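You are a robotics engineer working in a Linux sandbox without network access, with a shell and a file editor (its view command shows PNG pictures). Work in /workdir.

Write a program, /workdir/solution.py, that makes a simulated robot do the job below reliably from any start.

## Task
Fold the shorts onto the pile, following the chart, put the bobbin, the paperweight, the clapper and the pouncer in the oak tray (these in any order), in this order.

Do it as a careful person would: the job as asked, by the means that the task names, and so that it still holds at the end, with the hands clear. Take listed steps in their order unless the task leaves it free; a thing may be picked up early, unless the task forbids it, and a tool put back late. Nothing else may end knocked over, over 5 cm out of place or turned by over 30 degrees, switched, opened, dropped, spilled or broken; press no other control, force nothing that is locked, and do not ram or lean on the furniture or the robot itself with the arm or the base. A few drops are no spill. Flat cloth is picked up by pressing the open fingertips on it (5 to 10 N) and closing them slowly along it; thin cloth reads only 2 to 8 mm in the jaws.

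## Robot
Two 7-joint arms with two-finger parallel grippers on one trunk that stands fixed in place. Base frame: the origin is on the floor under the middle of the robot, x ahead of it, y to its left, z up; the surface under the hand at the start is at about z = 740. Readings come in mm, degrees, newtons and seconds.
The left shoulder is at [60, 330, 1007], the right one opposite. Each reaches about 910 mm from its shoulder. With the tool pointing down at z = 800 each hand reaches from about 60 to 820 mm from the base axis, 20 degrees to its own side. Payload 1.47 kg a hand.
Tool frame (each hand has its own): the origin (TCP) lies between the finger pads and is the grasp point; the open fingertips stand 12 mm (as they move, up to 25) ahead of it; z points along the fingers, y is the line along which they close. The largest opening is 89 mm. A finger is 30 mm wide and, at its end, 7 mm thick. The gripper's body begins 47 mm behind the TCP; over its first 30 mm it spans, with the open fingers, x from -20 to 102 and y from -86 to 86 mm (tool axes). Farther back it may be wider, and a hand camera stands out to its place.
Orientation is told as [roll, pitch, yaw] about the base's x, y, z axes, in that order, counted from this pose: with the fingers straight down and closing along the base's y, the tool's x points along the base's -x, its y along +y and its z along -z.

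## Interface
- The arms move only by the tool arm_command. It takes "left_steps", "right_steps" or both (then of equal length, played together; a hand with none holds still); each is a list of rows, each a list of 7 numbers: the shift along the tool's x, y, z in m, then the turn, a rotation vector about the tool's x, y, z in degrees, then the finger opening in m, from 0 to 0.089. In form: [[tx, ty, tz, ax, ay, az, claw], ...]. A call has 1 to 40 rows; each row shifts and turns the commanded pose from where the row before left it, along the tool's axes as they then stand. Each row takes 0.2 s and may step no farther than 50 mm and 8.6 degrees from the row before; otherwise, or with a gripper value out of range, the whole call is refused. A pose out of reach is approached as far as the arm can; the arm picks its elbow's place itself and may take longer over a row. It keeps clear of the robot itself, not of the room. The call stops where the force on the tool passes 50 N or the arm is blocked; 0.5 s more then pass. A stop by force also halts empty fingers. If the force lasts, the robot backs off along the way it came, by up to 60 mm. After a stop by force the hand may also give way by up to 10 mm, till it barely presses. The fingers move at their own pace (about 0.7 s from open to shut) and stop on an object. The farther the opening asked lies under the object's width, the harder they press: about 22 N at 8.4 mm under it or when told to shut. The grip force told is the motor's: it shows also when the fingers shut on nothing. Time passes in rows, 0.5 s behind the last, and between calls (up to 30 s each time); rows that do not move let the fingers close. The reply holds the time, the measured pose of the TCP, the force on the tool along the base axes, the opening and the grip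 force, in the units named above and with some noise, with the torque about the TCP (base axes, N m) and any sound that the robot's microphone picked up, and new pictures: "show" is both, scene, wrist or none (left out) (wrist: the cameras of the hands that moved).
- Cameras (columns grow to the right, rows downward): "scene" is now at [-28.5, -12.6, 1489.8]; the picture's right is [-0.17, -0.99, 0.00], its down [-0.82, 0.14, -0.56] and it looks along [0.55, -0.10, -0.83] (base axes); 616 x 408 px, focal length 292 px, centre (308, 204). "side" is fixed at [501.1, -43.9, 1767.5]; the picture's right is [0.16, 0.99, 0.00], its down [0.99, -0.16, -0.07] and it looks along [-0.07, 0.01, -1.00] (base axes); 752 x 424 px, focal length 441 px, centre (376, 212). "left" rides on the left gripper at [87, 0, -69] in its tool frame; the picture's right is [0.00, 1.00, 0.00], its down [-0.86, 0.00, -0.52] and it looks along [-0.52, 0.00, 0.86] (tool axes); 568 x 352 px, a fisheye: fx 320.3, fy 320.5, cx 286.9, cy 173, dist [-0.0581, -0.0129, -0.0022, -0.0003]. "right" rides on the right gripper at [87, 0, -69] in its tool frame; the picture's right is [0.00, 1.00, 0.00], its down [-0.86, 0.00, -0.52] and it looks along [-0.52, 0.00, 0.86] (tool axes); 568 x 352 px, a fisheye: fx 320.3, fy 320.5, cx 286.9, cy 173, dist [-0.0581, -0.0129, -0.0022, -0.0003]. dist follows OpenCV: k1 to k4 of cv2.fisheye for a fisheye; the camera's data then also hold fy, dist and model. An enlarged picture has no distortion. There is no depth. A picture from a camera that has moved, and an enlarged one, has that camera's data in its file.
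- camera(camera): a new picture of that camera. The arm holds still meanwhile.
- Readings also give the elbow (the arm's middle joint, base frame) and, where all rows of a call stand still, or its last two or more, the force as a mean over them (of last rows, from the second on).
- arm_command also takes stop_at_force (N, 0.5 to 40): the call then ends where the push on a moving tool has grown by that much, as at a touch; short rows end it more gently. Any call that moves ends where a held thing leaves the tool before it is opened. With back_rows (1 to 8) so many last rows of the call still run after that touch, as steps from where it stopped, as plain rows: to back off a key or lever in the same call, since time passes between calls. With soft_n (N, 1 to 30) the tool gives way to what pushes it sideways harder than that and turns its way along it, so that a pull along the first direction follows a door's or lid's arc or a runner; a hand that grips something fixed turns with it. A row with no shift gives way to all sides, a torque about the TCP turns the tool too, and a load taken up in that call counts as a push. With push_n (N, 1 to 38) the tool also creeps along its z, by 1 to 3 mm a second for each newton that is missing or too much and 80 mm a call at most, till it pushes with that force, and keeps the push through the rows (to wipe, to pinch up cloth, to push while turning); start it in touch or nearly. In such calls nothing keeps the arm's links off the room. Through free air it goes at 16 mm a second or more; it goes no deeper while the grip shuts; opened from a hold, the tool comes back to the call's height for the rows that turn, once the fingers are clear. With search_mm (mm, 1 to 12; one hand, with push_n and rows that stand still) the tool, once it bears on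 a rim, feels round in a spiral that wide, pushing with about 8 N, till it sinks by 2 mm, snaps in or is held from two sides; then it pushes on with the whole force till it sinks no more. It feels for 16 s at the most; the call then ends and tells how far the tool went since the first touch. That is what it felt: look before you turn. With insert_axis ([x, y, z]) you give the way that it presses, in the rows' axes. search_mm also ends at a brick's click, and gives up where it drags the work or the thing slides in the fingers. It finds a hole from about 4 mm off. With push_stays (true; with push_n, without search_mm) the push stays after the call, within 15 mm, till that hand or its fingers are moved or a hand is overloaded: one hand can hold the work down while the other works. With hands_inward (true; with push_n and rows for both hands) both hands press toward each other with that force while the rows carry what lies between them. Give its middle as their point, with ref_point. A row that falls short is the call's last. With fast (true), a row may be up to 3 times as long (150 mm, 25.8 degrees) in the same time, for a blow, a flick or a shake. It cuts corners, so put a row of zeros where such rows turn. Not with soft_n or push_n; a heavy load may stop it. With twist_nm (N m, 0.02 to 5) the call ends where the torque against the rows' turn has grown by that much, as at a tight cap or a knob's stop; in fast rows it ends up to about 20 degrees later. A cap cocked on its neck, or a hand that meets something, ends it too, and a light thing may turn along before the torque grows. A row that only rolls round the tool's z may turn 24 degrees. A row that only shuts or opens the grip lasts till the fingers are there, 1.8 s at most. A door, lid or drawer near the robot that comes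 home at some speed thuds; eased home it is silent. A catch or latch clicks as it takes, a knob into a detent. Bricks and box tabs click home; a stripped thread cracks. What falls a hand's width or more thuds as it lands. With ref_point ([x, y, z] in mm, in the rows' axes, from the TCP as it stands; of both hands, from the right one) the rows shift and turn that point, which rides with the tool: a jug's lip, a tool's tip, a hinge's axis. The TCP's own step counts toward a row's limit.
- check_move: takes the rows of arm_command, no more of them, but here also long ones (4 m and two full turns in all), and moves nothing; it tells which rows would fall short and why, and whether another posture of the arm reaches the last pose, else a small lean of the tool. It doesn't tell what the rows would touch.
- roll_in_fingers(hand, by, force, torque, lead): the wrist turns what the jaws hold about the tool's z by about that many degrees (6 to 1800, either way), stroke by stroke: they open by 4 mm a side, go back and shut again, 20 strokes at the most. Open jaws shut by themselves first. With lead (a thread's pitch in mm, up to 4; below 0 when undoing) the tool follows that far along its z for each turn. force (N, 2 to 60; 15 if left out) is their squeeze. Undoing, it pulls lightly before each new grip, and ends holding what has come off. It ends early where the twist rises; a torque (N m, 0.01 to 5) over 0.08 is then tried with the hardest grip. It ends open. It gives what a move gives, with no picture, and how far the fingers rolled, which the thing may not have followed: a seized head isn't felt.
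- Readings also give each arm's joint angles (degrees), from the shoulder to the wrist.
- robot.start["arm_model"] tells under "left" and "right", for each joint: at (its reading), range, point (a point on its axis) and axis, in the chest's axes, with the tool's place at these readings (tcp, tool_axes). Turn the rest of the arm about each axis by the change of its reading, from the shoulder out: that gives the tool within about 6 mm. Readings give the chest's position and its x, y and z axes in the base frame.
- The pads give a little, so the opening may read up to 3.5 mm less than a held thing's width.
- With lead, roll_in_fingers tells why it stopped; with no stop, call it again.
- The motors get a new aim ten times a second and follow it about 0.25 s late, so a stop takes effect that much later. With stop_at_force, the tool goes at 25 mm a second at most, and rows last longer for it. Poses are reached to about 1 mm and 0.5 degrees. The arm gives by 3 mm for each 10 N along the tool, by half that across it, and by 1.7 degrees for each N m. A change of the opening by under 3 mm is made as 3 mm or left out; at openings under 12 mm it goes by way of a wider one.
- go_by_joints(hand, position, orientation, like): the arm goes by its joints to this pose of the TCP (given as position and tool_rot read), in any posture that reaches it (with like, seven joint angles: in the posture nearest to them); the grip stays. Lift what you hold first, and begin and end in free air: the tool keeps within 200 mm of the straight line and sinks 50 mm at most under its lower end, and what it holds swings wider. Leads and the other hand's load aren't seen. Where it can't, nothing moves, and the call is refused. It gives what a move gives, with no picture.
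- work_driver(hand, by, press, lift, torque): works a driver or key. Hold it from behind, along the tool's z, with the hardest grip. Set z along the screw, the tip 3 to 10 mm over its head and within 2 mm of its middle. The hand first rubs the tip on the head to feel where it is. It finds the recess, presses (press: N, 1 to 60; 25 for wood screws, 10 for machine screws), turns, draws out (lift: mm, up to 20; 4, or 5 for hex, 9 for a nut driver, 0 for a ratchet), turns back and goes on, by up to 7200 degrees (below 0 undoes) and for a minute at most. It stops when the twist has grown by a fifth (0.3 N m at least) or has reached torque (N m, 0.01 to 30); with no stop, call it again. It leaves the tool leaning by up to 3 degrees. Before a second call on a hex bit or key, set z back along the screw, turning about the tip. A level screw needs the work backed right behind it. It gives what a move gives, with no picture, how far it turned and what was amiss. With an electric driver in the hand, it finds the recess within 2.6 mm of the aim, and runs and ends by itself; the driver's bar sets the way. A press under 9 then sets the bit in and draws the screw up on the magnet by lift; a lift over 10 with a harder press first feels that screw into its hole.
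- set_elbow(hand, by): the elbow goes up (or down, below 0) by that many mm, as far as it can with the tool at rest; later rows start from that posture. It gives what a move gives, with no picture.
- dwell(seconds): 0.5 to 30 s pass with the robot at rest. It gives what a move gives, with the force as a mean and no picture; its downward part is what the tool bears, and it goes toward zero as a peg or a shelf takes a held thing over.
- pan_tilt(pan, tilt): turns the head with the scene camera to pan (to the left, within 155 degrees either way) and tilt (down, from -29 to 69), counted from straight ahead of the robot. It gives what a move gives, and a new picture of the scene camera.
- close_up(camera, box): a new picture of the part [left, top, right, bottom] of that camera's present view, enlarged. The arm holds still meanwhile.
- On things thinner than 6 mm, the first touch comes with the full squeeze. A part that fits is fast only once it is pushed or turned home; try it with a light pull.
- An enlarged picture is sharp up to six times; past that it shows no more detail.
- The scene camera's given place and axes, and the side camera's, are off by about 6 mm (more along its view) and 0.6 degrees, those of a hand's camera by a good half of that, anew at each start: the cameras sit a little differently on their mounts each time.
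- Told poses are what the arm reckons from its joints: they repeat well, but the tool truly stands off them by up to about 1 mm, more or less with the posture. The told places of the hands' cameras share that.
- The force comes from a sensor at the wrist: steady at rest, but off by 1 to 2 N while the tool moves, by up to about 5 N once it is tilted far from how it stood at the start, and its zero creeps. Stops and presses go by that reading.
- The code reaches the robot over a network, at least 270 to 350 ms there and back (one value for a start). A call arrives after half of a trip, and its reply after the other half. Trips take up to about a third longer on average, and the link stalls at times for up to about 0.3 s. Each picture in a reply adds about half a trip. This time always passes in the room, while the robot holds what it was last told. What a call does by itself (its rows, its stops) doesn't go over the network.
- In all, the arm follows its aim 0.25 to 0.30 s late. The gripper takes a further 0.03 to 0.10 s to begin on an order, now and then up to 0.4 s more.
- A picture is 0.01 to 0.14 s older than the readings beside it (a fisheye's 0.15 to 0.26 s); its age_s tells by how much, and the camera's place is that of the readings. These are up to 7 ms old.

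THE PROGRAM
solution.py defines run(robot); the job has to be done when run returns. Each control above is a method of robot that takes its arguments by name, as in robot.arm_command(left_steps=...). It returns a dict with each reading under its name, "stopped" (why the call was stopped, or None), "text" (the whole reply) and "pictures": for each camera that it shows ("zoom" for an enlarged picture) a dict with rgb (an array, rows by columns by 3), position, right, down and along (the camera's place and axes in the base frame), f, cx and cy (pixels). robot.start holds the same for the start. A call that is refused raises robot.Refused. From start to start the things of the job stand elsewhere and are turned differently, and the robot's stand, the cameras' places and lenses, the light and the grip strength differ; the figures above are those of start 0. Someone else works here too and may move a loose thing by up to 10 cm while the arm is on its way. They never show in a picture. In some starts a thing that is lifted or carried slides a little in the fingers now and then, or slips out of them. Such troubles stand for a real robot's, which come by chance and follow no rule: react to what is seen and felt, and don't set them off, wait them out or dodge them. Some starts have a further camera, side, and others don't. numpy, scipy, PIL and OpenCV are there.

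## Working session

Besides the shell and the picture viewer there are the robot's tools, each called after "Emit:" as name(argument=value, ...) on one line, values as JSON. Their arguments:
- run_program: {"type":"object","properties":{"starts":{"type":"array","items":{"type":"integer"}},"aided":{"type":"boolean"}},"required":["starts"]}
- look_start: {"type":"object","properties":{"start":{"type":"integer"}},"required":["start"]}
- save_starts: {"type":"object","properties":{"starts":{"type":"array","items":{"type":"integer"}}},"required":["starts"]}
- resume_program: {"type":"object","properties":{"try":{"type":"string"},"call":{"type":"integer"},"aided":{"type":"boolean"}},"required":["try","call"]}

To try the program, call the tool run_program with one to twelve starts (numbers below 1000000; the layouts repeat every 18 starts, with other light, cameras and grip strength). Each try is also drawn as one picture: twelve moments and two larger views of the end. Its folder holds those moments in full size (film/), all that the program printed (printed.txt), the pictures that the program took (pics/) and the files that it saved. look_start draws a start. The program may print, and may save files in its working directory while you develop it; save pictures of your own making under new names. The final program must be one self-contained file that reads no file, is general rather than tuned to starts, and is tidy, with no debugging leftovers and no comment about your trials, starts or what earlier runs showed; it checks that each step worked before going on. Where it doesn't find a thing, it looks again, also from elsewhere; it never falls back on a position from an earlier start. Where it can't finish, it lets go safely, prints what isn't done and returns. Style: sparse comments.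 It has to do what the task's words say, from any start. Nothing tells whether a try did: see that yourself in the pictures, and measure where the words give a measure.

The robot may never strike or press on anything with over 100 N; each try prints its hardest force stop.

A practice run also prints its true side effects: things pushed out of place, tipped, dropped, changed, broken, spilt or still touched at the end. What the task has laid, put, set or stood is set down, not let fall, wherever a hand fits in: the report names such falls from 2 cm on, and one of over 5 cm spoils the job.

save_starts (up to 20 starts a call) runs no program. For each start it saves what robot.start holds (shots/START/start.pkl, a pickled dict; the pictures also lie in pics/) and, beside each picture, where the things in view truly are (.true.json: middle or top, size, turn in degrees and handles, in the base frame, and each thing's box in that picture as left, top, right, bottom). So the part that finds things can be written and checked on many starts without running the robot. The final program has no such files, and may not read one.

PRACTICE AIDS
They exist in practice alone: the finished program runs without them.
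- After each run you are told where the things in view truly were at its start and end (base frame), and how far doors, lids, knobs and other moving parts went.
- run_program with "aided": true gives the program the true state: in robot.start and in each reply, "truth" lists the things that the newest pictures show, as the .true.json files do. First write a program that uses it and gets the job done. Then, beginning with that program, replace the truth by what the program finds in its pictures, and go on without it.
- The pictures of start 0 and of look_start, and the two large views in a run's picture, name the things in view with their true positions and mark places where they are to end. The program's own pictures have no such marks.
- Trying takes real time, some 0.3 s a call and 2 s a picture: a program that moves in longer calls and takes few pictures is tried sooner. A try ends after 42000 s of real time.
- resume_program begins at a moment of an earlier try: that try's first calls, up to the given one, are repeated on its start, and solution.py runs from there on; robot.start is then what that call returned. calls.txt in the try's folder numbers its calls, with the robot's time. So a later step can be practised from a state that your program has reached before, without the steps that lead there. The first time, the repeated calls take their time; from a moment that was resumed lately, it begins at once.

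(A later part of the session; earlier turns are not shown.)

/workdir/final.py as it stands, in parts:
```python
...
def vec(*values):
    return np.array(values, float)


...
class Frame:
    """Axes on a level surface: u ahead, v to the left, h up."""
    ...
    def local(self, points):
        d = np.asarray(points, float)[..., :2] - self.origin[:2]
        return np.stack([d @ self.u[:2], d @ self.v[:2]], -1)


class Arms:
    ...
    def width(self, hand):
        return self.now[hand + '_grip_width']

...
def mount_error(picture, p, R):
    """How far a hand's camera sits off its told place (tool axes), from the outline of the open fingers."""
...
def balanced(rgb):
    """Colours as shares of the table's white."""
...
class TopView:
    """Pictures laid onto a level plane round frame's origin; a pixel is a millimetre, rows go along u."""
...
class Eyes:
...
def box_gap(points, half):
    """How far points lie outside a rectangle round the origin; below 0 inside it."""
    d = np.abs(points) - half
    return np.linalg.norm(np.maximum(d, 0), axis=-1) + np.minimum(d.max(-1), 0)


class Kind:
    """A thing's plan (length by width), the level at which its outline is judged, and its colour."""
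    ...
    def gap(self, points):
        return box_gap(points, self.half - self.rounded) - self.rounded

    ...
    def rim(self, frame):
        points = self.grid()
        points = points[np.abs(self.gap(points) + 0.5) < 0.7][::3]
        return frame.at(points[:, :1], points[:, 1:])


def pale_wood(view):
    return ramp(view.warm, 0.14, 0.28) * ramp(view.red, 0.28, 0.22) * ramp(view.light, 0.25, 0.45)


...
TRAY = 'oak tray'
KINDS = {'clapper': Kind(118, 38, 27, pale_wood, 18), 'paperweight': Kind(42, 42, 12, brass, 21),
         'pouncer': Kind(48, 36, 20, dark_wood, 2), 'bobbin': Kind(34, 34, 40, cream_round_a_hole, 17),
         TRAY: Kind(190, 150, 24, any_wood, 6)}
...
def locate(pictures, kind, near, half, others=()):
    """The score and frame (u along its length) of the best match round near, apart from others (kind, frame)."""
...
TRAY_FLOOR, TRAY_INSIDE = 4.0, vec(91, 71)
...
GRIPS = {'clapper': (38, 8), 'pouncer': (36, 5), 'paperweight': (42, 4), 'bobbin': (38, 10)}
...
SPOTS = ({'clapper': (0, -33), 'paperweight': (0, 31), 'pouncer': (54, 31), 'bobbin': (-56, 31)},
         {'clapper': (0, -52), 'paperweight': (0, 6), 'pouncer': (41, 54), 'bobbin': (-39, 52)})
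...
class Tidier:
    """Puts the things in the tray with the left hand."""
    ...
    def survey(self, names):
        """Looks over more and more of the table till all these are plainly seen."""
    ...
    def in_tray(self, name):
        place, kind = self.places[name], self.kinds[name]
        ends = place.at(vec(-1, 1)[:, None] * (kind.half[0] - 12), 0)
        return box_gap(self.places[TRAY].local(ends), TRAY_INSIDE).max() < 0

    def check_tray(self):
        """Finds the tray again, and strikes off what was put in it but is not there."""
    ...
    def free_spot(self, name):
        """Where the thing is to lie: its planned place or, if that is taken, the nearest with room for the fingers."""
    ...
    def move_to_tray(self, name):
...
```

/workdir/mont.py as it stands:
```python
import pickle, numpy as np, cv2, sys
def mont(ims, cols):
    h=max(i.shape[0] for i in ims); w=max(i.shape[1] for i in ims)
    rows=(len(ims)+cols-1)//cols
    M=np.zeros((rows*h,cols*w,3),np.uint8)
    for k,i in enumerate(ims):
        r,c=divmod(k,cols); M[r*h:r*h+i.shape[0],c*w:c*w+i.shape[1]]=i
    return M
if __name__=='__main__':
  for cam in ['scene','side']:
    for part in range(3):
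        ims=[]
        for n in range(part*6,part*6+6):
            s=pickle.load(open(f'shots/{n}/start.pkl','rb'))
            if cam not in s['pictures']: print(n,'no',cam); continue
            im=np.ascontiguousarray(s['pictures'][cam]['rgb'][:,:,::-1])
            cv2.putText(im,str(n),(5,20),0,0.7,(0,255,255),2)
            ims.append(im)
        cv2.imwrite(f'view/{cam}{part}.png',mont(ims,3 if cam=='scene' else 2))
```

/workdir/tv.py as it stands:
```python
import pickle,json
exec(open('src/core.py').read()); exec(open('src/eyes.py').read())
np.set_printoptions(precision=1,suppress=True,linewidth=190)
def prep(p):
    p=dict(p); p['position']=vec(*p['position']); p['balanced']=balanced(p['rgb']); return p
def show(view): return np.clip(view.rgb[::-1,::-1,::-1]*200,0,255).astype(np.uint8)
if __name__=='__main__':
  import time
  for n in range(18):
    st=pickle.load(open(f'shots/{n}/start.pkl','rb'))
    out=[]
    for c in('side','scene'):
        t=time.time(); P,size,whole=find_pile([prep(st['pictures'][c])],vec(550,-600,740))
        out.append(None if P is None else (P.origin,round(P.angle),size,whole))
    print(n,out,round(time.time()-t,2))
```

View /workdir/view/a.png

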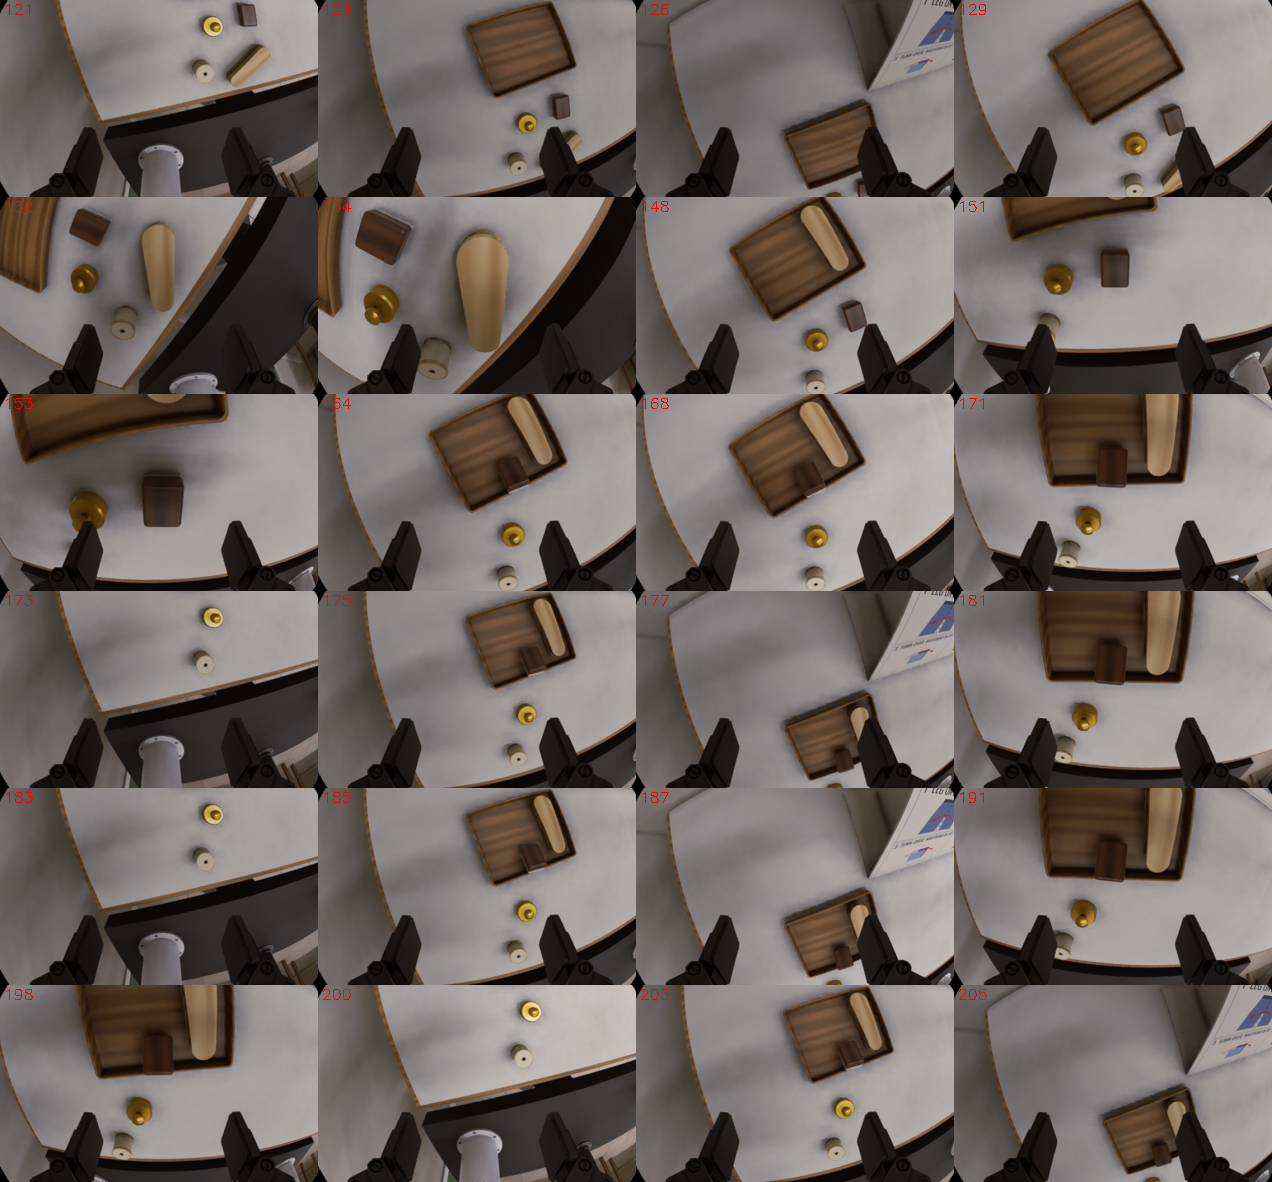

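View /workdir/view/b.png

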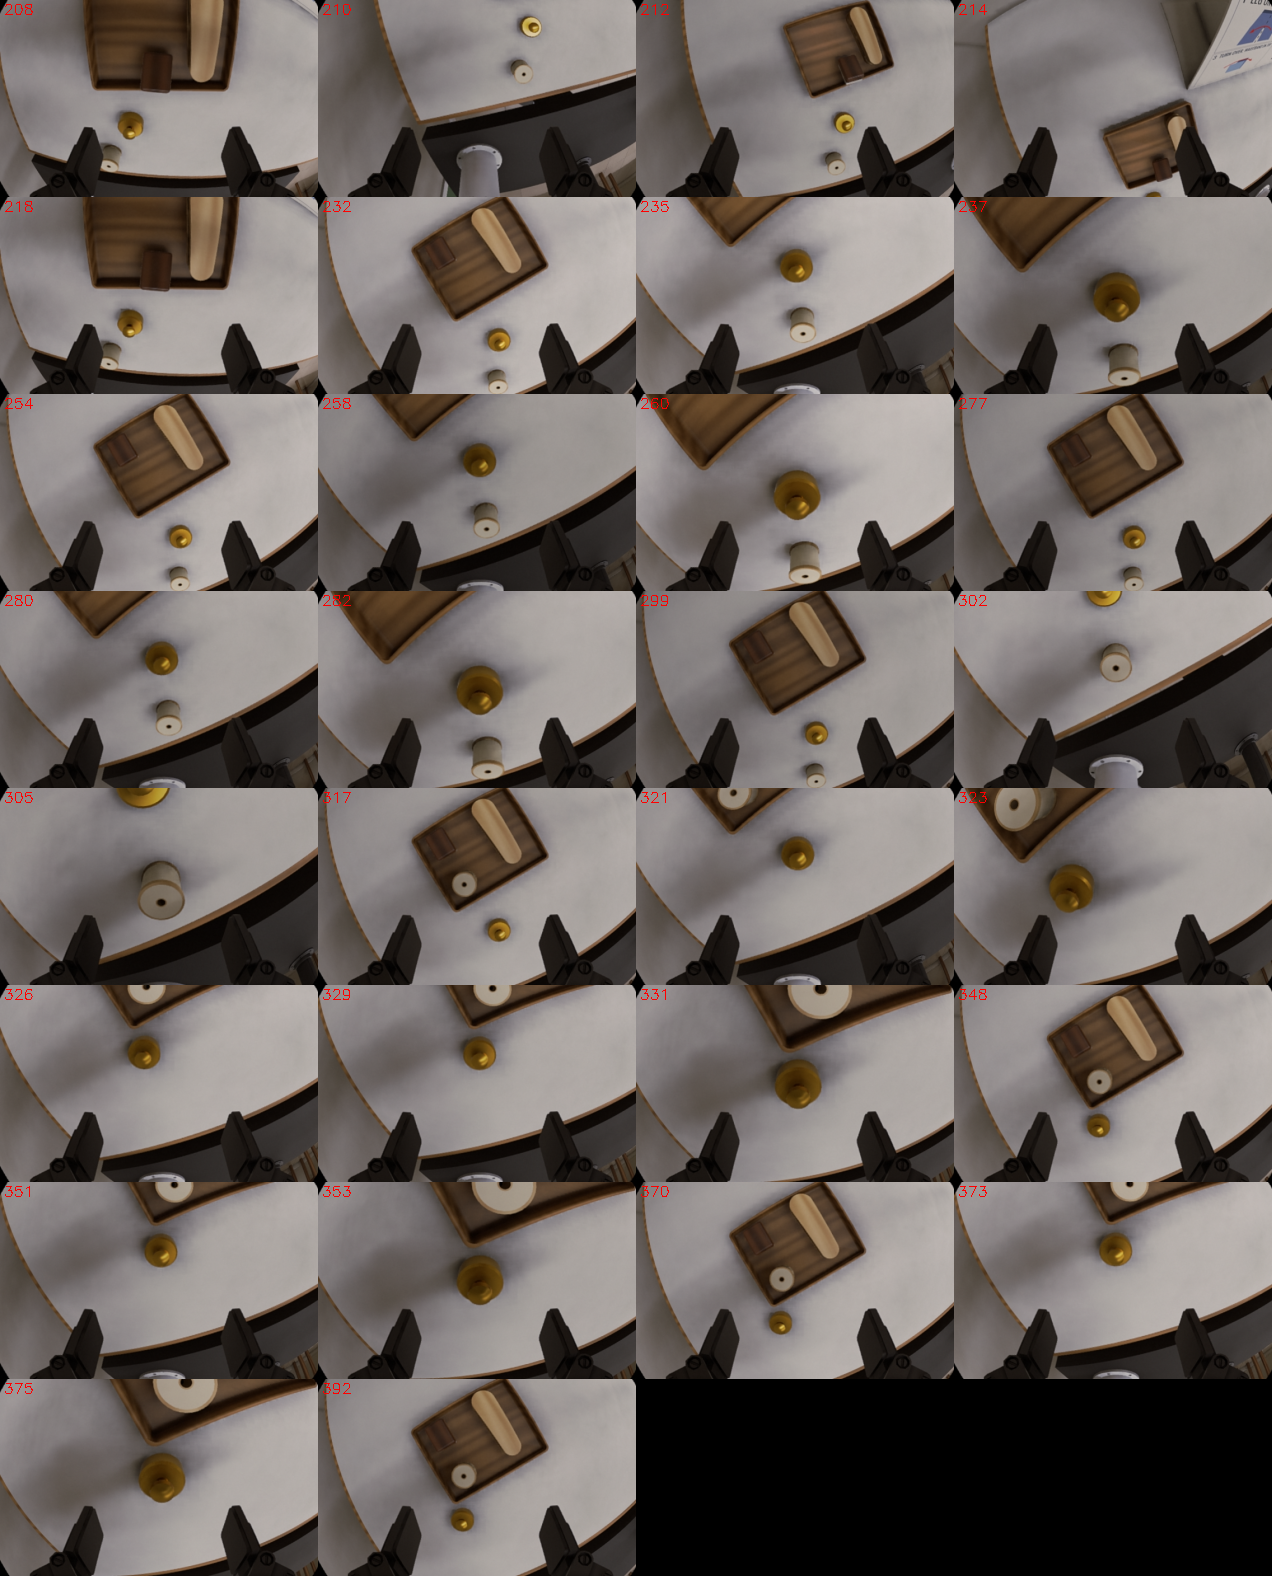

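View /workdir/view/s.png

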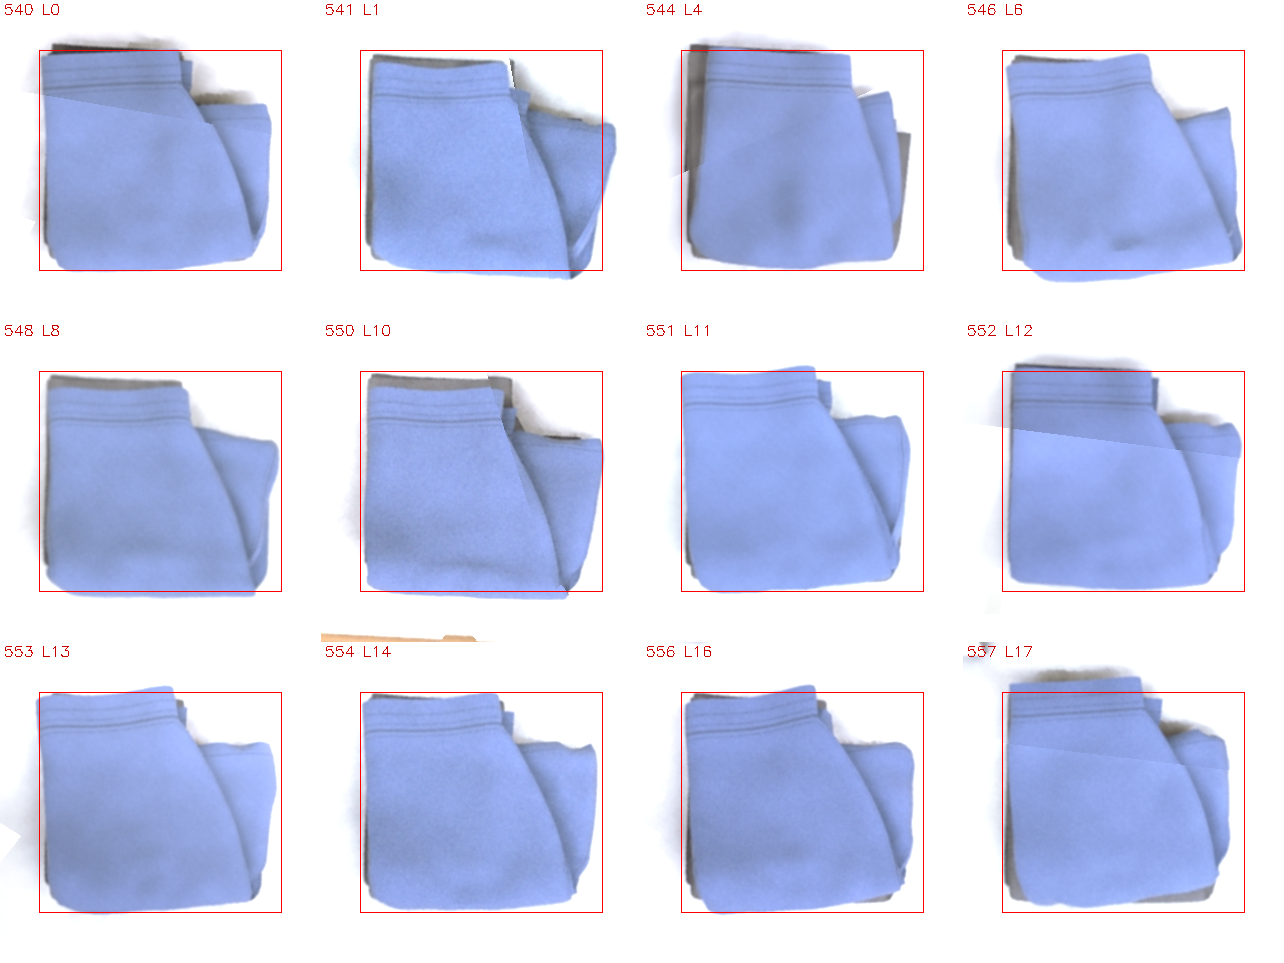

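```bash
cd /workdir; cat > rp.py <<'E'
import sys,glob,json,os
import numpy as np, cv2
from PIL import Image
from final import *
from ov import mont
CT=np.array([[0,1,0],[-0.8551,0,-0.5184],[-0.5184,0,0.8551]])
def load(f):
    p=json.load(open(f)); p['rgb']=np.array(Image.open(f[:-4]+'png').convert('RGB')); p['position']=np.array(p['position']); p['balanced']=balanced(p['rgb'])
    R=np.array([p['right'],p['down'],p['along']]).T@CT
    return p,p['position']-R@vec(87,0,-69),R
d=sys.argv[1]
fs=sorted(glob.glob(d+'/pics/*_left.json'))[1:]
errs=[e for e,c in (mount_error(*load(f)) for f in fs[:3]) if c>0.35]
def pic(k):
    p,_,R=load(f'{d}/pics/{k:03d}_left.json'); p['position']+=R@np.median(errs,0); return p
if __name__=='__main__':
  ims=[]
  for k in map(int,sys.argv[2:]):
    p=pic(k); s,T=locate([p],KINDS[TRAY],vec(528,114),230); print(k,'tray',round(s,2),T.origin.round(),T.angle)
    v=TopView([p],Frame(vec(528,114,740),0),150,27)
    im=np.clip(v.rgb[...,::-1]**0.75*300,0,255).astype(np.uint8).copy()
    for n in ('clapper','pouncer','bobbin'):
        s,f=locate([p],KINDS[n],vec(528,114),130); print('   ',n,round(s,2),f.origin.round(),f.angle, T.local(f.origin).round())
        for q in v.frame.local(KINDS[n].rim(f))+150: cv2.circle(im,(int(q[1]),int(q[0])),0,(0,0,255))
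    ims.append(im[::-1,::-1]); ims.append(cv2.cvtColor((pale_wood(v)*255).astype(np.uint8),cv2.COLOR_GRAY2BGR)[::-1,::-1])
  cv2.imwrite('view/a.png',mont(ims,4))
E
python3 rp.py runs/035_start550 148 232 254 277 317 392
```

```text
148 tray 0.93 [528. 113. 740.] 95.5
    clapper 0.83 [542.  57. 740.] 7.0 [-58.  -9.]
    pouncer 0.39 [399.  64. 740.] 87.0 [-37. 133.]
    bobbin 0.42 [410.  67. 740.] 0 [-35. 122.]
232 tray 0.94 [528. 114. 740.] 95.5
    clapper 0.58 [541.  76. 740.] 8.5 [-39.  -9.]
    pouncer 0.93 [568. 175. 740.] 5.5 [ 57. -46.]
    bobbin 0.33 [476.  29. 740.] 0 [-79.  60.]
254 tray 0.94 [528. 114. 740.] 95.5
    clapper 0.58 [541.  76. 740.] 8.5 [-39.  -9.]
    pouncer 0.92 [569. 175. 740.] 4.5 [ 57. -46.]
    bobbin 0.33 [477.  29. 740.] 0 [-79.  59.]
277 tray 0.94 [528. 114. 740.] 95.5
    clapper 0.63 [541.  76. 740.] 8.5 [-39.  -9.]
    pouncer 0.93 [568. 175. 740.] 5.5 [ 57. -46.]
    bobbin 0.32 [477.  29. 740.] 0 [-79.  59.]
317 tray 0.92 [528. 113. 740.] 95.5
    clapper 0.62 [541.  76. 740.] 8.5 [-39.  -9.]
    pouncer 0.93 [568. 175. 740.] 5.5 [ 57. -45.]
    bobbin 0.82 [485. 162. 740.] 0 [52. 38.]
392 tray 0.92 [528. 114. 740.] 95.5
    clapper 0.61 [541.  77. 740.] 8.5 [-39. -10.]
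    pouncer 0.93 [569. 175. 740.] 5.5 [ 56. -46.]
    bobbin 0.81 [485. 162. 740.] 0 [52. 38.]
```

View /workdir/view/a.png

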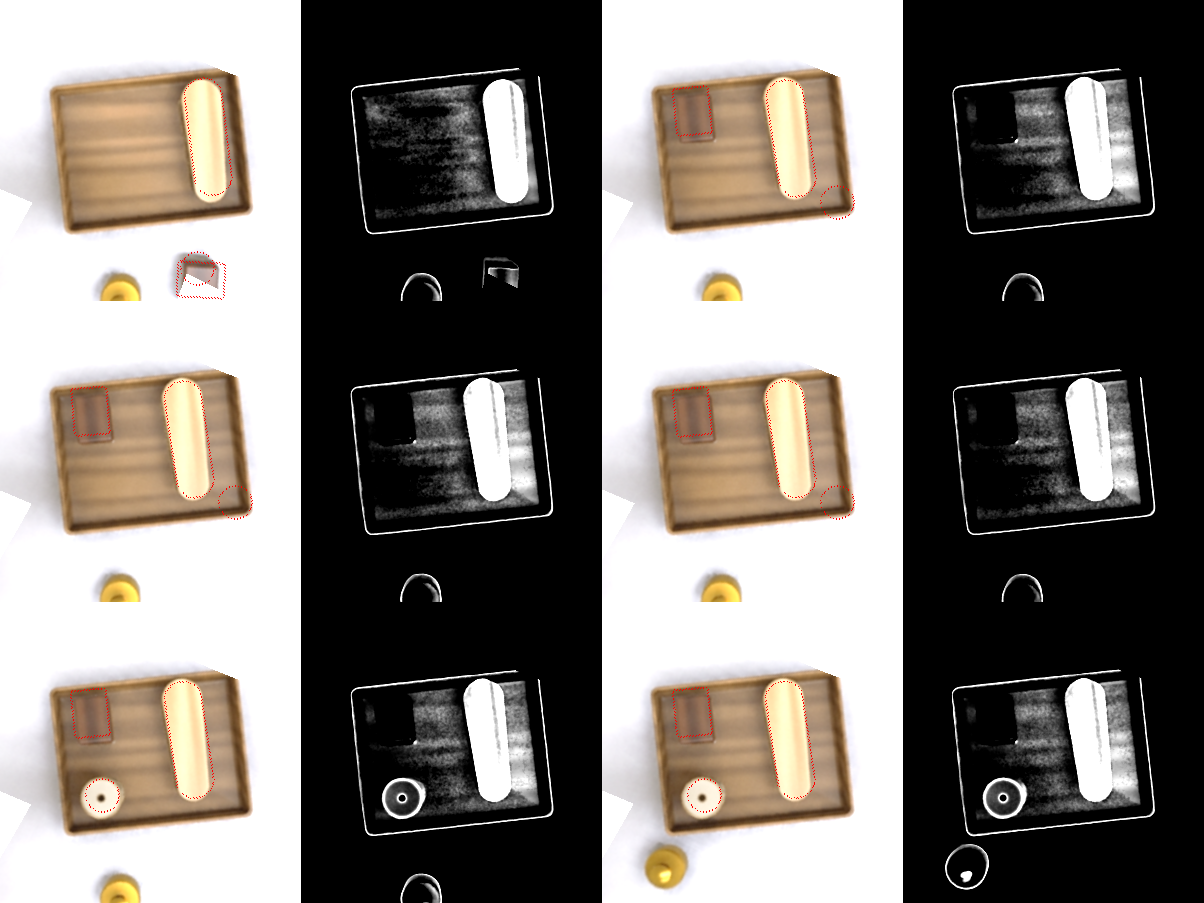

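```bash
cd /workdir; cat src/dev.py src/wrap.py src/vdrop.py; ls runs/035_start550/film; cat > src/v4.py <<'E'

def run(robot):
    arms = Arms(robot); eyes = Eyes(arms); t = Tidier(arms, eyes)
    play = arms.play
    def logged(poses, **o):
        ok = play(poses, **o)
        print('play', poses['left'][-1][0].round(1), o, ok, arms.now['stopped'], arms.now['left_position'], arms.now['left_tool_rot'], arms.now['left_contact_force'], arms.now['left_torque'], arms.width('left'))
        return ok
    arms.play = logged
    t.survey([TRAY, *GRIPS]); t.put = {n for n in GRIPS if t.in_tray(n)}
    t.check_tray()
    print({n: (f.origin.round(), f.angle) for n, f in t.places.items()}, t.put)
    g = t.free_spot('paperweight'); print('goal', g.origin, g.angle)
    t.move_to_tray('paperweight')
    print(t.put)
E
cat final.py src/v4.py > solution.py
```

```text
import time, pickle
np.set_printoptions(precision=1,suppress=True,linewidth=190)
LOG=open('log.txt','w')
def log(*a,**k): print(*a,file=LOG,flush=True)
class Spy:
    def __init__(s,robot):
        s.robot=robot; s.start=robot.start; s.Refused=robot.Refused; s.t0=time.time(); s.n=0; s.bad=0; s.truth={}
        s.note(robot.start)
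    def note(s,r):
        if 'left_position' in r: s.last={k:v for k,v in r.items() if k not in('text','pictures','truth')}
        for t in r.get('truth',[]):
            k=t['name']
            if k=='folded grey shorts': k+=str(int(t['centre'][2]>755))
            s.truth[k]=t
    def __getattr__(s,name):
        def call(**kw):
            s.n+=1
            r=getattr(s.robot,name)(**kw); s.note(r)
            hs=[h for h in HANDS if h+'_steps' in kw or kw.get('hand')==h]
            for h in hs:
                log(f"#{s.n} {name[:5]} t={r['clock']} rt={time.time()-s.t0:.0f} {h[0]} p={[round(a) for a in r[h+'_position']]} r={[round(a) for a in r[h+'_tool_rot']]} F={r[h+'_contact_force']} w={r[h+'_grip_width']} g={r[h+'_gripper_force']} q={[int(a) for a in r[h+'_joint angles']]} ey={r.get(h+'_elbow',[0,0])[1]:.0f}".replace(', ',','),r['stopped'] or '',[f'{k}: {v}' for k,v in r.items() if 'reach' in k or 'sound' in k or 'heard' in k] or '',flush=True)
            if name=='arm_command' and ((r['stopped'] and 'stop_at_force' not in kw) or any('out of reach' in k for k in r)): print('#',s.n,r['stopped'],[k[:200] for k in r if 'reach' in k]); s.bad+=1
            if s.bad>8: raise SystemExit('stopped')
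            if name in('camera','close_up'):
                c=kw['camera']; p=r['pictures'].get(c) or r['pictures']['zoom']
                cv2.imwrite(f'v{s.n:03d}_{c}.png',p['rgb'][:,:,::-1])
                pickle.dump({**s.last,**{k:v for k,v in r.items() if k!='text'}},open(f'v{s.n:03d}_{c}.pkl','wb'))
                t=[t for t in r.get('truth',[]) if t['name']=='blue shorts']
                if t: t=t[0]; log(f"#{s.n} {c} truth",*[str(np.array(t[k]).astype(int).tolist()).replace(', ',',') for k in('centre','own_corners','neck','top_z')])
            return r
        return call
def zoom(robot,centre,half):
    if 'cam' not in robot.__dict__: robot.cam=robot.start['pictures']['scene'] if 'scene' in robot.start.get('pictures',{}) else robot.camera(camera='scene')['pictures']['scene']
    c=robot.cam
    d=np.array(centre)-c['position']; z=d@c['along']
    u=c['cx']+c['f']*(d@c['right'])/z; v=c['cy']+c['f']*(d@c['down'])/z
    H,W=c['rgb'].shape[:2]; hv=half*c['f']/z; hu=hv*W/H
    u=np.clip(u,hu,W-hu); v=np.clip(v,hv,H-hv)
    robot.close_up(camera='scene',box=[int(a) for a in (u-hu,v-hv,u+hu,v+hv)])

_run=run; _locate=locate
VAR={}
def run(robot):
    import os
    n=globals().get('n',None) if 'Fake' in globals() else int(os.getcwd().split('start')[-1])
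    globals().update(VAR.get(n,{})); log('VAR',VAR.get(n))
    spy=Spy(robot)
    def locate(pictures,kind,near,half,others=()):
        name=next(k for k,v in [*KINDS.items(),*TIPPED.items()] if v is kind)
        s,F=_locate(pictures,kind,near,half,others); t=spy.truth.get(name)
        log('  locate',name+'*'*(kind is not KINDS[name]),F.origin[:2],f'a={F.angle:.0f} s={s:.2f} seen=1',*(['err',F.origin[:2]-t['centre'][:2],round(wrap(F.angle-t['yaw']-90*(name=='pouncer'),180)),'tilt',t.get('tilt'),t.get('foot_top_z')] if t else []))
        return s,F
    globals()['locate']=locate
    def logged(cls,name,show):
        f=getattr(cls,'_'+name,None) or getattr(cls,name); setattr(cls,'_'+name,f)
        def g(self,*a,**k):
            r=f(self,*a,**k); log('  >',name,*show(self,a,r)); return r
        setattr(cls,name,g)
    logged(Folder,'outline',lambda s,a,r:(r.min(0),r.max(0),r.mean(0),len(r),np.array([corner(r,w) for w in((-1,1),(-1,-1),(1,1),(1,-1))]).astype(int).tolist(),round(box(r)[1],1)))
    logged(Folder,'find_pile',lambda s,a,r:(s.pile.origin,round(s.pile.angle,1),[spy.truth.get('folded grey shorts1',{}).get(k) for k in('centre','yaw')]))
    logged(Folder,'measure',lambda s,a,r:(s.frame.origin,np.array([s.frame.angle,s.hem,s.waist,s.length])))
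    logged(Folder,'stack',lambda s,a,r:(misfit(r),np.ptp(r,axis=0)))
    logged(Tidier,'free_spot',lambda s,a,r:(a[0],s.places[TRAY].local(r.origin)))
    logged(Tidier,'set_down',lambda s,a,r:(r,))
    logged(Tidier,'pull_clear',lambda s,a,r:(a[0],))
    logged(Tidier,'move_to_tray',lambda s,a,r:(a[0],sorted(s.put)))
    _run(spy); log('END')
# practice only: things alone, with drops made on purpose
Folder.fold_onto_pile=lambda s:None
_sd=Tidier.set_down; _tu=Tidier.take_up; DROPS={}
def tu(self,name,goal): self.cur=name; return _tu(self,name,goal)
def sd(self,p,R):
    import os
    n=int(os.getcwd().split('start')[-1]); rng=np.random.default_rng(n*7+list(GRIPS).index(self.cur)); arms=self.arms
    pick=[list(GRIPS)[n%4],list(GRIPS)[(n//4+n+1)%4]]
    if n in (50,51) and self.cur in('clapper','pouncer') and self.cur not in DROPS and arms.holds('left'):
        DROPS[self.cur]=1; T=self.places[TRAY]; w=arms.width('left')
        sides=[(T.at(*(d*(TRAY_INSIDE+4+GRIPS[self.cur][0]/2+(2 if n==50 else -9)))),bearing(T.at(*d)-T.origin)+90) for d in (vec(1,0),vec(-1,0),vec(0,1),vec(0,-1))]
        c,a=max(sides,key=lambda s:(s[0]@vec(-1,0.3,0)) if self.cur=='clapper' else s[0]@vec(0.2,1,0)); a=yaw_of(R)+wrap(a-yaw_of(R),180)
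        c[2]=p[2]+32; log('  > DROP beside',self.cur); arms.travel('left',c+25*UP,tool(a)); arms.go('left',(c,)); arms.go('left',(c,None,w+12),(c,),(c+20*UP,)); arms.play({'left':[(*arms.pose('left'),0)]*4})
    if n not in (50,51) and self.cur in pick and self.cur not in DROPS and arms.holds('left'):
        f=DROPS[self.cur]=rng.choice([0.25,0.5,0.6,0.7,0.8,1.0]); a,A=arms.pose('left'); b=p+CARRY*UP; w=arms.width('left')
        tilt=rng.choice([0,0,40]) if f<0.4 or self.cur!='clapper' else 0
        log('  > DROP',self.cur,f,tilt)
        c=a+f*(b-a); d=(b-a)/np.linalg.norm(b-a)
        arms.travel('left',c-50*d+tilt/4*UP,about(UP,f*wrap(yaw_of(R)-yaw_of(A)))@A@about([0,1,0],tilt))
        arms.go('left',(c-10*d,),(c+25*d,None,w+12)); arms.play({'left':[(*arms.pose('left'),0)]*4})
    return _sd(self,p,R)
Tidier.set_down=sd; Tidier.take_up=tu
00_0s.png
01_15s.png
02_53s.png
03_79s.png
04_102s.png
05_131s.png
06_191s.png
07_243s.png
08_306s.png
09_383s.png
10_527s.png
11_607s.png
```

Emit:
resume_program(try="runs/035_start550", call=195)

```text
start 550: the program ran to its end; ended at 424 s after 32 calls; force stops 0; side effects: none; picture: runs/036_start550/film.png
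truly, at the start (base frame, mm): blue shorts middle [434.0, -250.0, 743.0], its own corners (two of the hem, then the upper outer ends) [[253.0, -10.0, 748.0], [253.0, -490.0, 748.0], [617.0, -398.0, 748.0], [616.0, -105.0, 752.0]], the middle of its top edge [617.0, -250.0, 742.0], 100% lying open; bobbin middle [292.0, 184.0, 760.0], turned -69.0 degrees; hem tray top [528.0, 114.0, 744.0], turned -84.0 degrees; paperweight middle [375.0, 146.0, 758.0], turned 171.0 degrees; clapper middle [282.0, 78.0, 756.0], turned 121.0 degrees; pouncer middle [390.0, 65.0, 753.0], turned -93.0 degrees; oak tray middle [528.0, 114.0, 752.0], turned -84.0 degrees; folding chart middle [731.0, -186.0, 873.0], turned -89.0 degrees
truly, at the end (base frame, mm): blue shorts middle [378.0, -660.0, 781.0], its own corners (two of the hem, then the upper outer ends) [[421.0, -752.0, 772.0], [449.0, -788.0, 776.0], [475.0, -698.0, 772.0], [490.0, -690.0, 788.0]], the middle of its top edge [482.0, -560.0, 773.0], 31% lying open; bobbin middle [292.0, 184.0, 760.0], turned -69.0 degrees; hem tray top [528.0, 114.0, 744.0], turned -84.0 degrees; paperweight middle [376.0, 146.0, 758.0], turned 173.0 degrees; clapper middle [539.0, 79.0, 760.0], turned -173.0 degrees; pouncer middle [560.0, 171.0, 757.0], turned -85.0 degrees; oak tray middle [528.0, 114.0, 752.0], turned -84.0 degrees; folding chart middle [731.0, -186.0, 873.0], turned -89.0 degrees; folded grey shorts middle [400.0, -672.0, 763.0], turned -87.0 degrees; folded grey shorts middle [396.0, -674.0, 747.0], turned -90.0 degrees
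ay([541.,  75., 740.]), np.float64(8.5)), 'pouncer': (array([569., 173., 740.]), np.float64(4.5)), 'paperweight': (array([376., 144., 740.]), 0), 'bobbin': (array([293., 183., 740.]), 0)} {'pouncer', 'clapper'}
goal [526.96668907 133.91703508 740.        ] 185.5
play [466.8 143.6 952.4] {} True None [467.0, 143.1, 952.4] [-0.1, 22.0, 155.3] [-0.2, 0.1, 0.0] [-0.03, -0.01, 0.0] 88.3
play [375.  146.  817.2] {} True None [375.8, 146.2, 817.4] [0.1, -0.1, 149.5] [0.0, 0.0, -0.4] [0.01, 0.01, 0.01] 88.3
play [375.  146.  815.2] {} True None [374.8, 146.2, 814.9] [0.1, 0.0, 150.0] [0.1, 0.3, -0.2] [-0.04, 0.03, 0.0] 66.3
play [375.  146.  769.2] {'stop_at_force': 8} True None [374.5, 146.2, 769.3] [0.1, 0.0, 150.0] [-0.1, 0.4, -0.2] [-0.06, 0.01, 0.0] 66.3
play [375.  146.  769.2] {} True None [375.3, 145.7, 769.6] [-0.4, -0.1, 149.5] [0.4, 0.2, 0.2] [-0.06, 0.01, -0.01] 40.1
play [375.  146.  829.2] {} True None [374.7, 146.6, 829.1] [-0.4, -0.2, 149.5] [0.1, 0.2, -2.8] [-0.04, 0.03, 0.01] 40.1
play [527.  133.9 817.2] {} True None [527.4, 134.3, 816.7] [0.2, 0.2, -174.3] [-0.5, 0.7, -2.3] [-0.11, -0.06, 0.0] 40.1
play [527.  133.9 803.2] {'stop_at_force': 6} True None [526.6, 133.4, 804.0] [0.2, 0.1, -174.3] [-0.2, 0.4, -2.3] [-0.06, -0.01, 0.01] 40.1
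play [527.  133.9 762.2] {'stop_at_force': 4} False stopped in row 4 (left hand): the force on the tool changed by as much as was asked; the commanded pose now lies on the row's line, as far along as the tool got [527.2, 133.2, 798.8] [0.2, 0.1, -174.3] [0.2, 0.0, -2.9] [0.0, 0.05, 0.01] 40.1
play [527.  133.9 833.2] {} True None [526.3, 134.4, 833.7] [0.2, 0.2, -174.3] [0.0, 0.1, -1.9] [-0.03, 0.0, 0.0] 40.1
play [375.  146.  813.2] {} True None [374.7, 146.4, 813.3] [0.0, 0.0, 150.0] [0.1, 0.5, -2.3] [-0.07, 0.03, 0.0] 40.1
play [375.  146.  799.2] {'stop_at_force': 6} True None [374.9, 145.4, 799.8] [0.1, -0.1, 149.7] [0.1, 0.0, -2.5] [0.0, 0.01, -0.01] 40.1
play [375.  146.  758.2] {'stop_at_force': 4} False stopped in row 10 (left hand): the force on the tool changed by as much as was asked; the commanded pose now lies on the row's line, as far along as the tool got [376.0, 146.2, 770.0] [0.1, -0.1, 149.7] [0.1, 0.1, -2.8] [-0.03, 0.03, 0.0] 40.1
play [376.  146.2 830. ] {} True None [375.3, 146.3, 830.2] [0.0, 0.0, 149.7] [0.1, 0.2, -0.3] [-0.02, 0.02, -0.01] 50.4
play [375.3 146.3 890. ] {} True None [375.4, 146.5, 890.3] [0.1, 0.0, 149.7] [0.3, 0.5, -0.3] [-0.08, 0.06, -0.01] 50.4
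{'pouncer', 'clapper'}
```

```bash
cd /workdir; cat > opt.py <<'E'
from final import *
from scipy.optimize import differential_evolution
names=list(GRIPS)
R={n:KINDS[n].rim(Frame((0,0,0),0))[:,:2] for n in names}
KB=dict(KINDS); KB['bobbin']=Kind(38,38,40,None,19); R['bobbin']=KB['bobbin'].rim(Frame((0,0,0),0))[:,:2]
def rooms(x,across,order=names):
    P=dict(zip(names,x.reshape(4,2))); inside=np.roll(TRAY_INSIDE,across); out=[]
    for i,n in enumerate(order):
        f=vec(15,GRIPS[n][0]/2+12.5); k=KB[n]
        r=[(inside-np.abs(P[n])-np.maximum(k.half,f)).min()+1]
        for o in order[:i]:
            d=R[o]+P[o]-P[n]; r.append(min(k.gap(d).min(),box_gap(d,f).min(),KB[o].gap(P[n]-P[o])))
        out.append(min(r))
    return np.array(out)
for across in (0,1):
    x0=np.array([SPOTS[across][n] for n in names],float).ravel(); print('now',rooms(x0,across).round(1))
    ins=np.roll(TRAY_INSIDE,across)
    for seed in range(3):
        b=[(-1,1),(-ins[1],0)]+[(-ins[0],ins[0]),(-ins[1],ins[1])]*3
        r=differential_evolution(lambda x:-rooms(x,across).min(),b,seed=seed,maxiter=150,popsize=12,tol=1e-3,polish=False)
        print(across,dict(zip(names,r.x.reshape(4,2).round().tolist())),rooms(r.x,across).round(1))
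E
python3 opt.py; grep -h "locate pouncer " runs/0*/log.txt | grep err | awk '{print}' | tail -40
```

```text
now [ 7.5 10.5  7.5  9.5]
0 {'clapper': [-1.0, -31.0], 'pouncer': [-9.0, 28.0], 'paperweight': [62.0, 29.0], 'bobbin': [-61.0, 28.0]} [9.2 9.6 9.2 9.3]
0 {'clapper': [-0.0, -32.0], 'pouncer': [49.0, 28.0], 'paperweight': [-5.0, 30.0], 'bobbin': [-58.0, 30.0]} [ 8.8 10.   8.8 10.7]
0 {'clapper': [1.0, -31.0], 'pouncer': [58.0, 30.0], 'paperweight': [-62.0, 29.0], 'bobbin': [-7.0, 29.0]} [ 9.3 10.1  9.3  9.8]
now [8.5 7.  2.  6.9]
1 {'clapper': [-0.0, -50.0], 'pouncer': [-1.0, 50.0], 'paperweight': [44.0, 14.0], 'bobbin': [-47.0, 19.0]} [10.1 11.1  6.5  6.5]
1 {'clapper': [0.0, -55.0], 'pouncer': [8.0, 56.0], 'paperweight': [-41.0, 19.0], 'bobbin': [30.0, 1.0]} [5.5 5.5 9.6 5.5]
1 {'clapper': [0.0, -55.0], 'pouncer': [18.0, 56.0], 'paperweight': [-36.0, 14.0], 'bobbin': [24.0, 1.0]} [ 5.5  5.5 15.1  5.5]
  locate pouncer [843.2 154.9] a=3 s=0.92 seen=1 err [5.2 2.9] 1 tilt 0 [744.0, 770.0]
  locate pouncer [843.6 155.2] a=3 s=0.90 seen=1 err [5.6 3.2] 1 tilt 0 [744.0, 770.0]
  locate pouncer [843.5 154.6] a=3 s=0.92 seen=1 err [5.5 2.6] 1 tilt 0 [744.0, 770.0]
  locate pouncer [559.1  18.1] a=32 s=0.90 seen=1 err [ 4.1 -3.9] 6 tilt 0 [740.0, 766.0]
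  locate pouncer [555.5  22.2] a=23 s=0.94 seen=1 err [0.5 0.2] -2 tilt 0 [740.0, 766.0]
  locate pouncer [555.1  22.5] a=24 s=0.94 seen=1 err [0.1 0.5] 0 tilt 0 [740.0, 766.0]
  locate pouncer [779.1 187.5] a=14 s=0.92 seen=1 err [4.1 1.5] 2 tilt 0 [744.0, 770.0]
  locate pouncer [778.6 186.6] a=12 s=0.91 seen=1 err [3.6 0.6] 0 tilt 0 [744.0, 770.0]
  locate pouncer [778.6 186.6] a=10 s=0.92 seen=1 err [3.6 0.6] -2 tilt 0 [744.0, 770.0]
  locate pouncer [417.3  83.3] a=12 s=0.78 seen=1 err [2.3 2.3] 4 tilt 0 [740.0, 766.0]
  locate pouncer [418.7  81.8] a=8 s=0.95 seen=1 err [3.7 0.8] 0 tilt 0 [740.0, 766.0]
  locate pouncer [415.7  80.9] a=7 s=0.90 seen=1 err [ 0.7 -0.1] -1 tilt 0 [740.0, 766.0]
  locate pouncer [626.7 174.1] a=170 s=0.86 seen=1 err [-0.3  4.1] -2 tilt 0 [744.0, 770.0]
  locate pouncer [625.7 172.9] a=172 s=0.82 seen=1 err [-1.3  2.9] 0 tilt 0 [744.0, 770.0]
  locate pouncer [630.7 172.9] a=170 s=0.83 seen=1 err [3.7 2.9] -2 tilt 0 [744.0, 770.0]
  locate pouncer [630.7 172.9] a=172 s=0.84 seen=1 err [3.7 2.9] 0 tilt 0 [744.0, 770.0]
  locate pouncer [390.9 157. ] a=163 s=0.96 seen=1 err [-0.1  1. ] 0 tilt 0 [740.0, 766.0]
  locate pouncer [393.8 155.3] a=160 s=0.88 seen=1 err [ 2.8 -0.7] -3 tilt 0 [740.0, 766.0]
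  locate pouncer [395.  154.6] a=162 s=0.86 seen=1 err [ 4.  -1.4] -2 tilt 0 [740.0, 766.0]
  locate pouncer [588.3 148.1] a=-3 s=0.83 seen=1 err [7.3 3.1] 3 tilt 0 [744.0, 770.0]
  locate pouncer [589.6 150.5] a=174 s=0.81 seen=1 err [7.6 3.5] 4 tilt 0 [744.0, 770.0]
  locate pouncer [582.6 150.5] a=173 s=0.75 seen=1 err [0.6 3.5] 2 tilt 0 [744.0, 770.0]
  locate pouncer [501.6  57.9] a=114 s=0.97 seen=1 err [0.6 1.9] 0 tilt 0 [740.0, 766.0]
  locate pouncer [501.8  55.5] a=114 s=0.95 seen=1 err [ 0.8 -0.5] 0 tilt 0 [740.0, 766.0]
  locate pouncer [500.6  56. ] a=114 s=0.90 seen=1 err [-0.4 -0. ] 0 tilt 0 [740.0, 766.0]
  locate pouncer [713.5 134.4] a=7 s=0.92 seen=1 err [2.5 2.4] 0 tilt 0 [744.0, 770.0]
  locate pouncer [713.1 134.4] a=6 s=0.92 seen=1 err [2.1 2.4] -2 tilt 0 [744.0, 770.0]
  locate pouncer [713.3 135.5] a=7 s=0.91 seen=1 err [2.3 3.5] 0 tilt 0 [744.0, 770.0]
  locate pouncer [385.  28.] a=156 s=0.95 seen=1 err [-1. -2.] 0 tilt 0 [740.0, 766.0]
  locate pouncer [388.6  27.3] a=154 s=0.90 seen=1 err [ 2.6 -2.7] -2 tilt 0 [740.0, 766.0]
  locate pouncer [389.7  26.9] a=156 s=0.87 seen=1 err [ 3.7 -3.1] 0 tilt 0 [740.0, 766.0]
  locate pouncer [578.1 202.6] a=6 s=0.90 seen=1 err [7.1 3.6] 1 tilt 0 [744.0, 770.0]
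  locate pouncer [577.8 204. ] a=3 s=0.88 seen=1 err [6.8 3. ] 1 tilt 0 [744.0, 770.0]
  locate pouncer [570.8 203. ] a=4 s=0.86 seen=1 err [-0.2  2. ] 2 tilt 0 [744.0, 770.0]
  locate pouncer [276.  245.5] a=90 s=0.97 seen=1 err [-2.  -1.5] 2 tilt 0 [740.0, 766.0]
  locate pouncer [277.  247.5] a=90 s=0.90 seen=1 err [-1.   0.5] 2 tilt 0 [740.0, 766.0]
  locate pouncer [277.  247.5] a=90 s=0.90 seen=1 err [-1.   0.5] 2 tilt 0 [740.0, 766.0]
  locate pouncer [644.3 198.1] a=170 s=0.89 seen=1 err [6.3 1.1] 2 tilt 0 [744.0, 770.0]
  locate pouncer [644.9 198.1] a=172 s=0.89 seen=1 err [6.9 1.1] 4 tilt 0 [744.0, 770.0]
  locate pouncer [644.8 199.3] a=173 s=0.85 seen=1 err [6.8 2.3] 5 tilt 0 [744.0, 770.0]
```

```bash
cd /workdir; sed -i 's#GRIPS\[n\]\[0\]/2+12.5#GRIPS[n][0]/2+9#; s/for across in (0,1)/for across in (1,)/; s/range(3)/range(8)/; s/maxiter=150/maxiter=250/' opt.py; python3 opt.py
```

```text
now [12.   7.   2.8  9.2]
1 {'clapper': [-0.0, -55.0], 'pouncer': [-35.0, -0.0], 'paperweight': [27.0, 21.0], 'bobbin': [-27.0, 55.0]} [ 9.   9.  17.8  9. ]
1 {'clapper': [0.0, -55.0], 'pouncer': [37.0, -0.0], 'paperweight': [-40.0, 13.0], 'bobbin': [14.0, 55.0]} [ 9.   9.  11.1  9. ]
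1 {'clapper': [-1.0, -55.0], 'pouncer': [-18.0, 56.0], 'paperweight': [32.0, 16.0], 'bobbin': [-31.0, 1.0]} [ 9.   9.  10.2  9. ]
1 {'clapper': [-0.0, -56.0], 'pouncer': [23.0, -2.0], 'paperweight': [8.0, 54.0], 'bobbin': [-44.0, 45.0]} [8.  8.  8.  9.5]
1 {'clapper': [0.0, -55.0], 'pouncer': [34.0, 0.0], 'paperweight': [-36.0, 34.0], 'bobbin': [21.0, 55.0]} [ 9.   9.  15.2  9. ]
1 {'clapper': [1.0, -3.0], 'pouncer': [-16.0, -57.0], 'paperweight': [40.0, 54.0], 'bobbin': [-39.0, 56.0]} [12.1  8.   8.   8.3]
1 {'clapper': [1.0, -55.0], 'pouncer': [32.0, -0.0], 'paperweight': [-39.0, 18.0], 'bobbin': [20.0, 55.0]} [ 9.   9.  12.1  9. ]
1 {'clapper': [1.0, -54.0], 'pouncer': [-38.0, 1.0], 'paperweight': [8.0, 52.0], 'bobbin': [43.0, 2.0]} [9.5 9.5 9.5 9.5]
```

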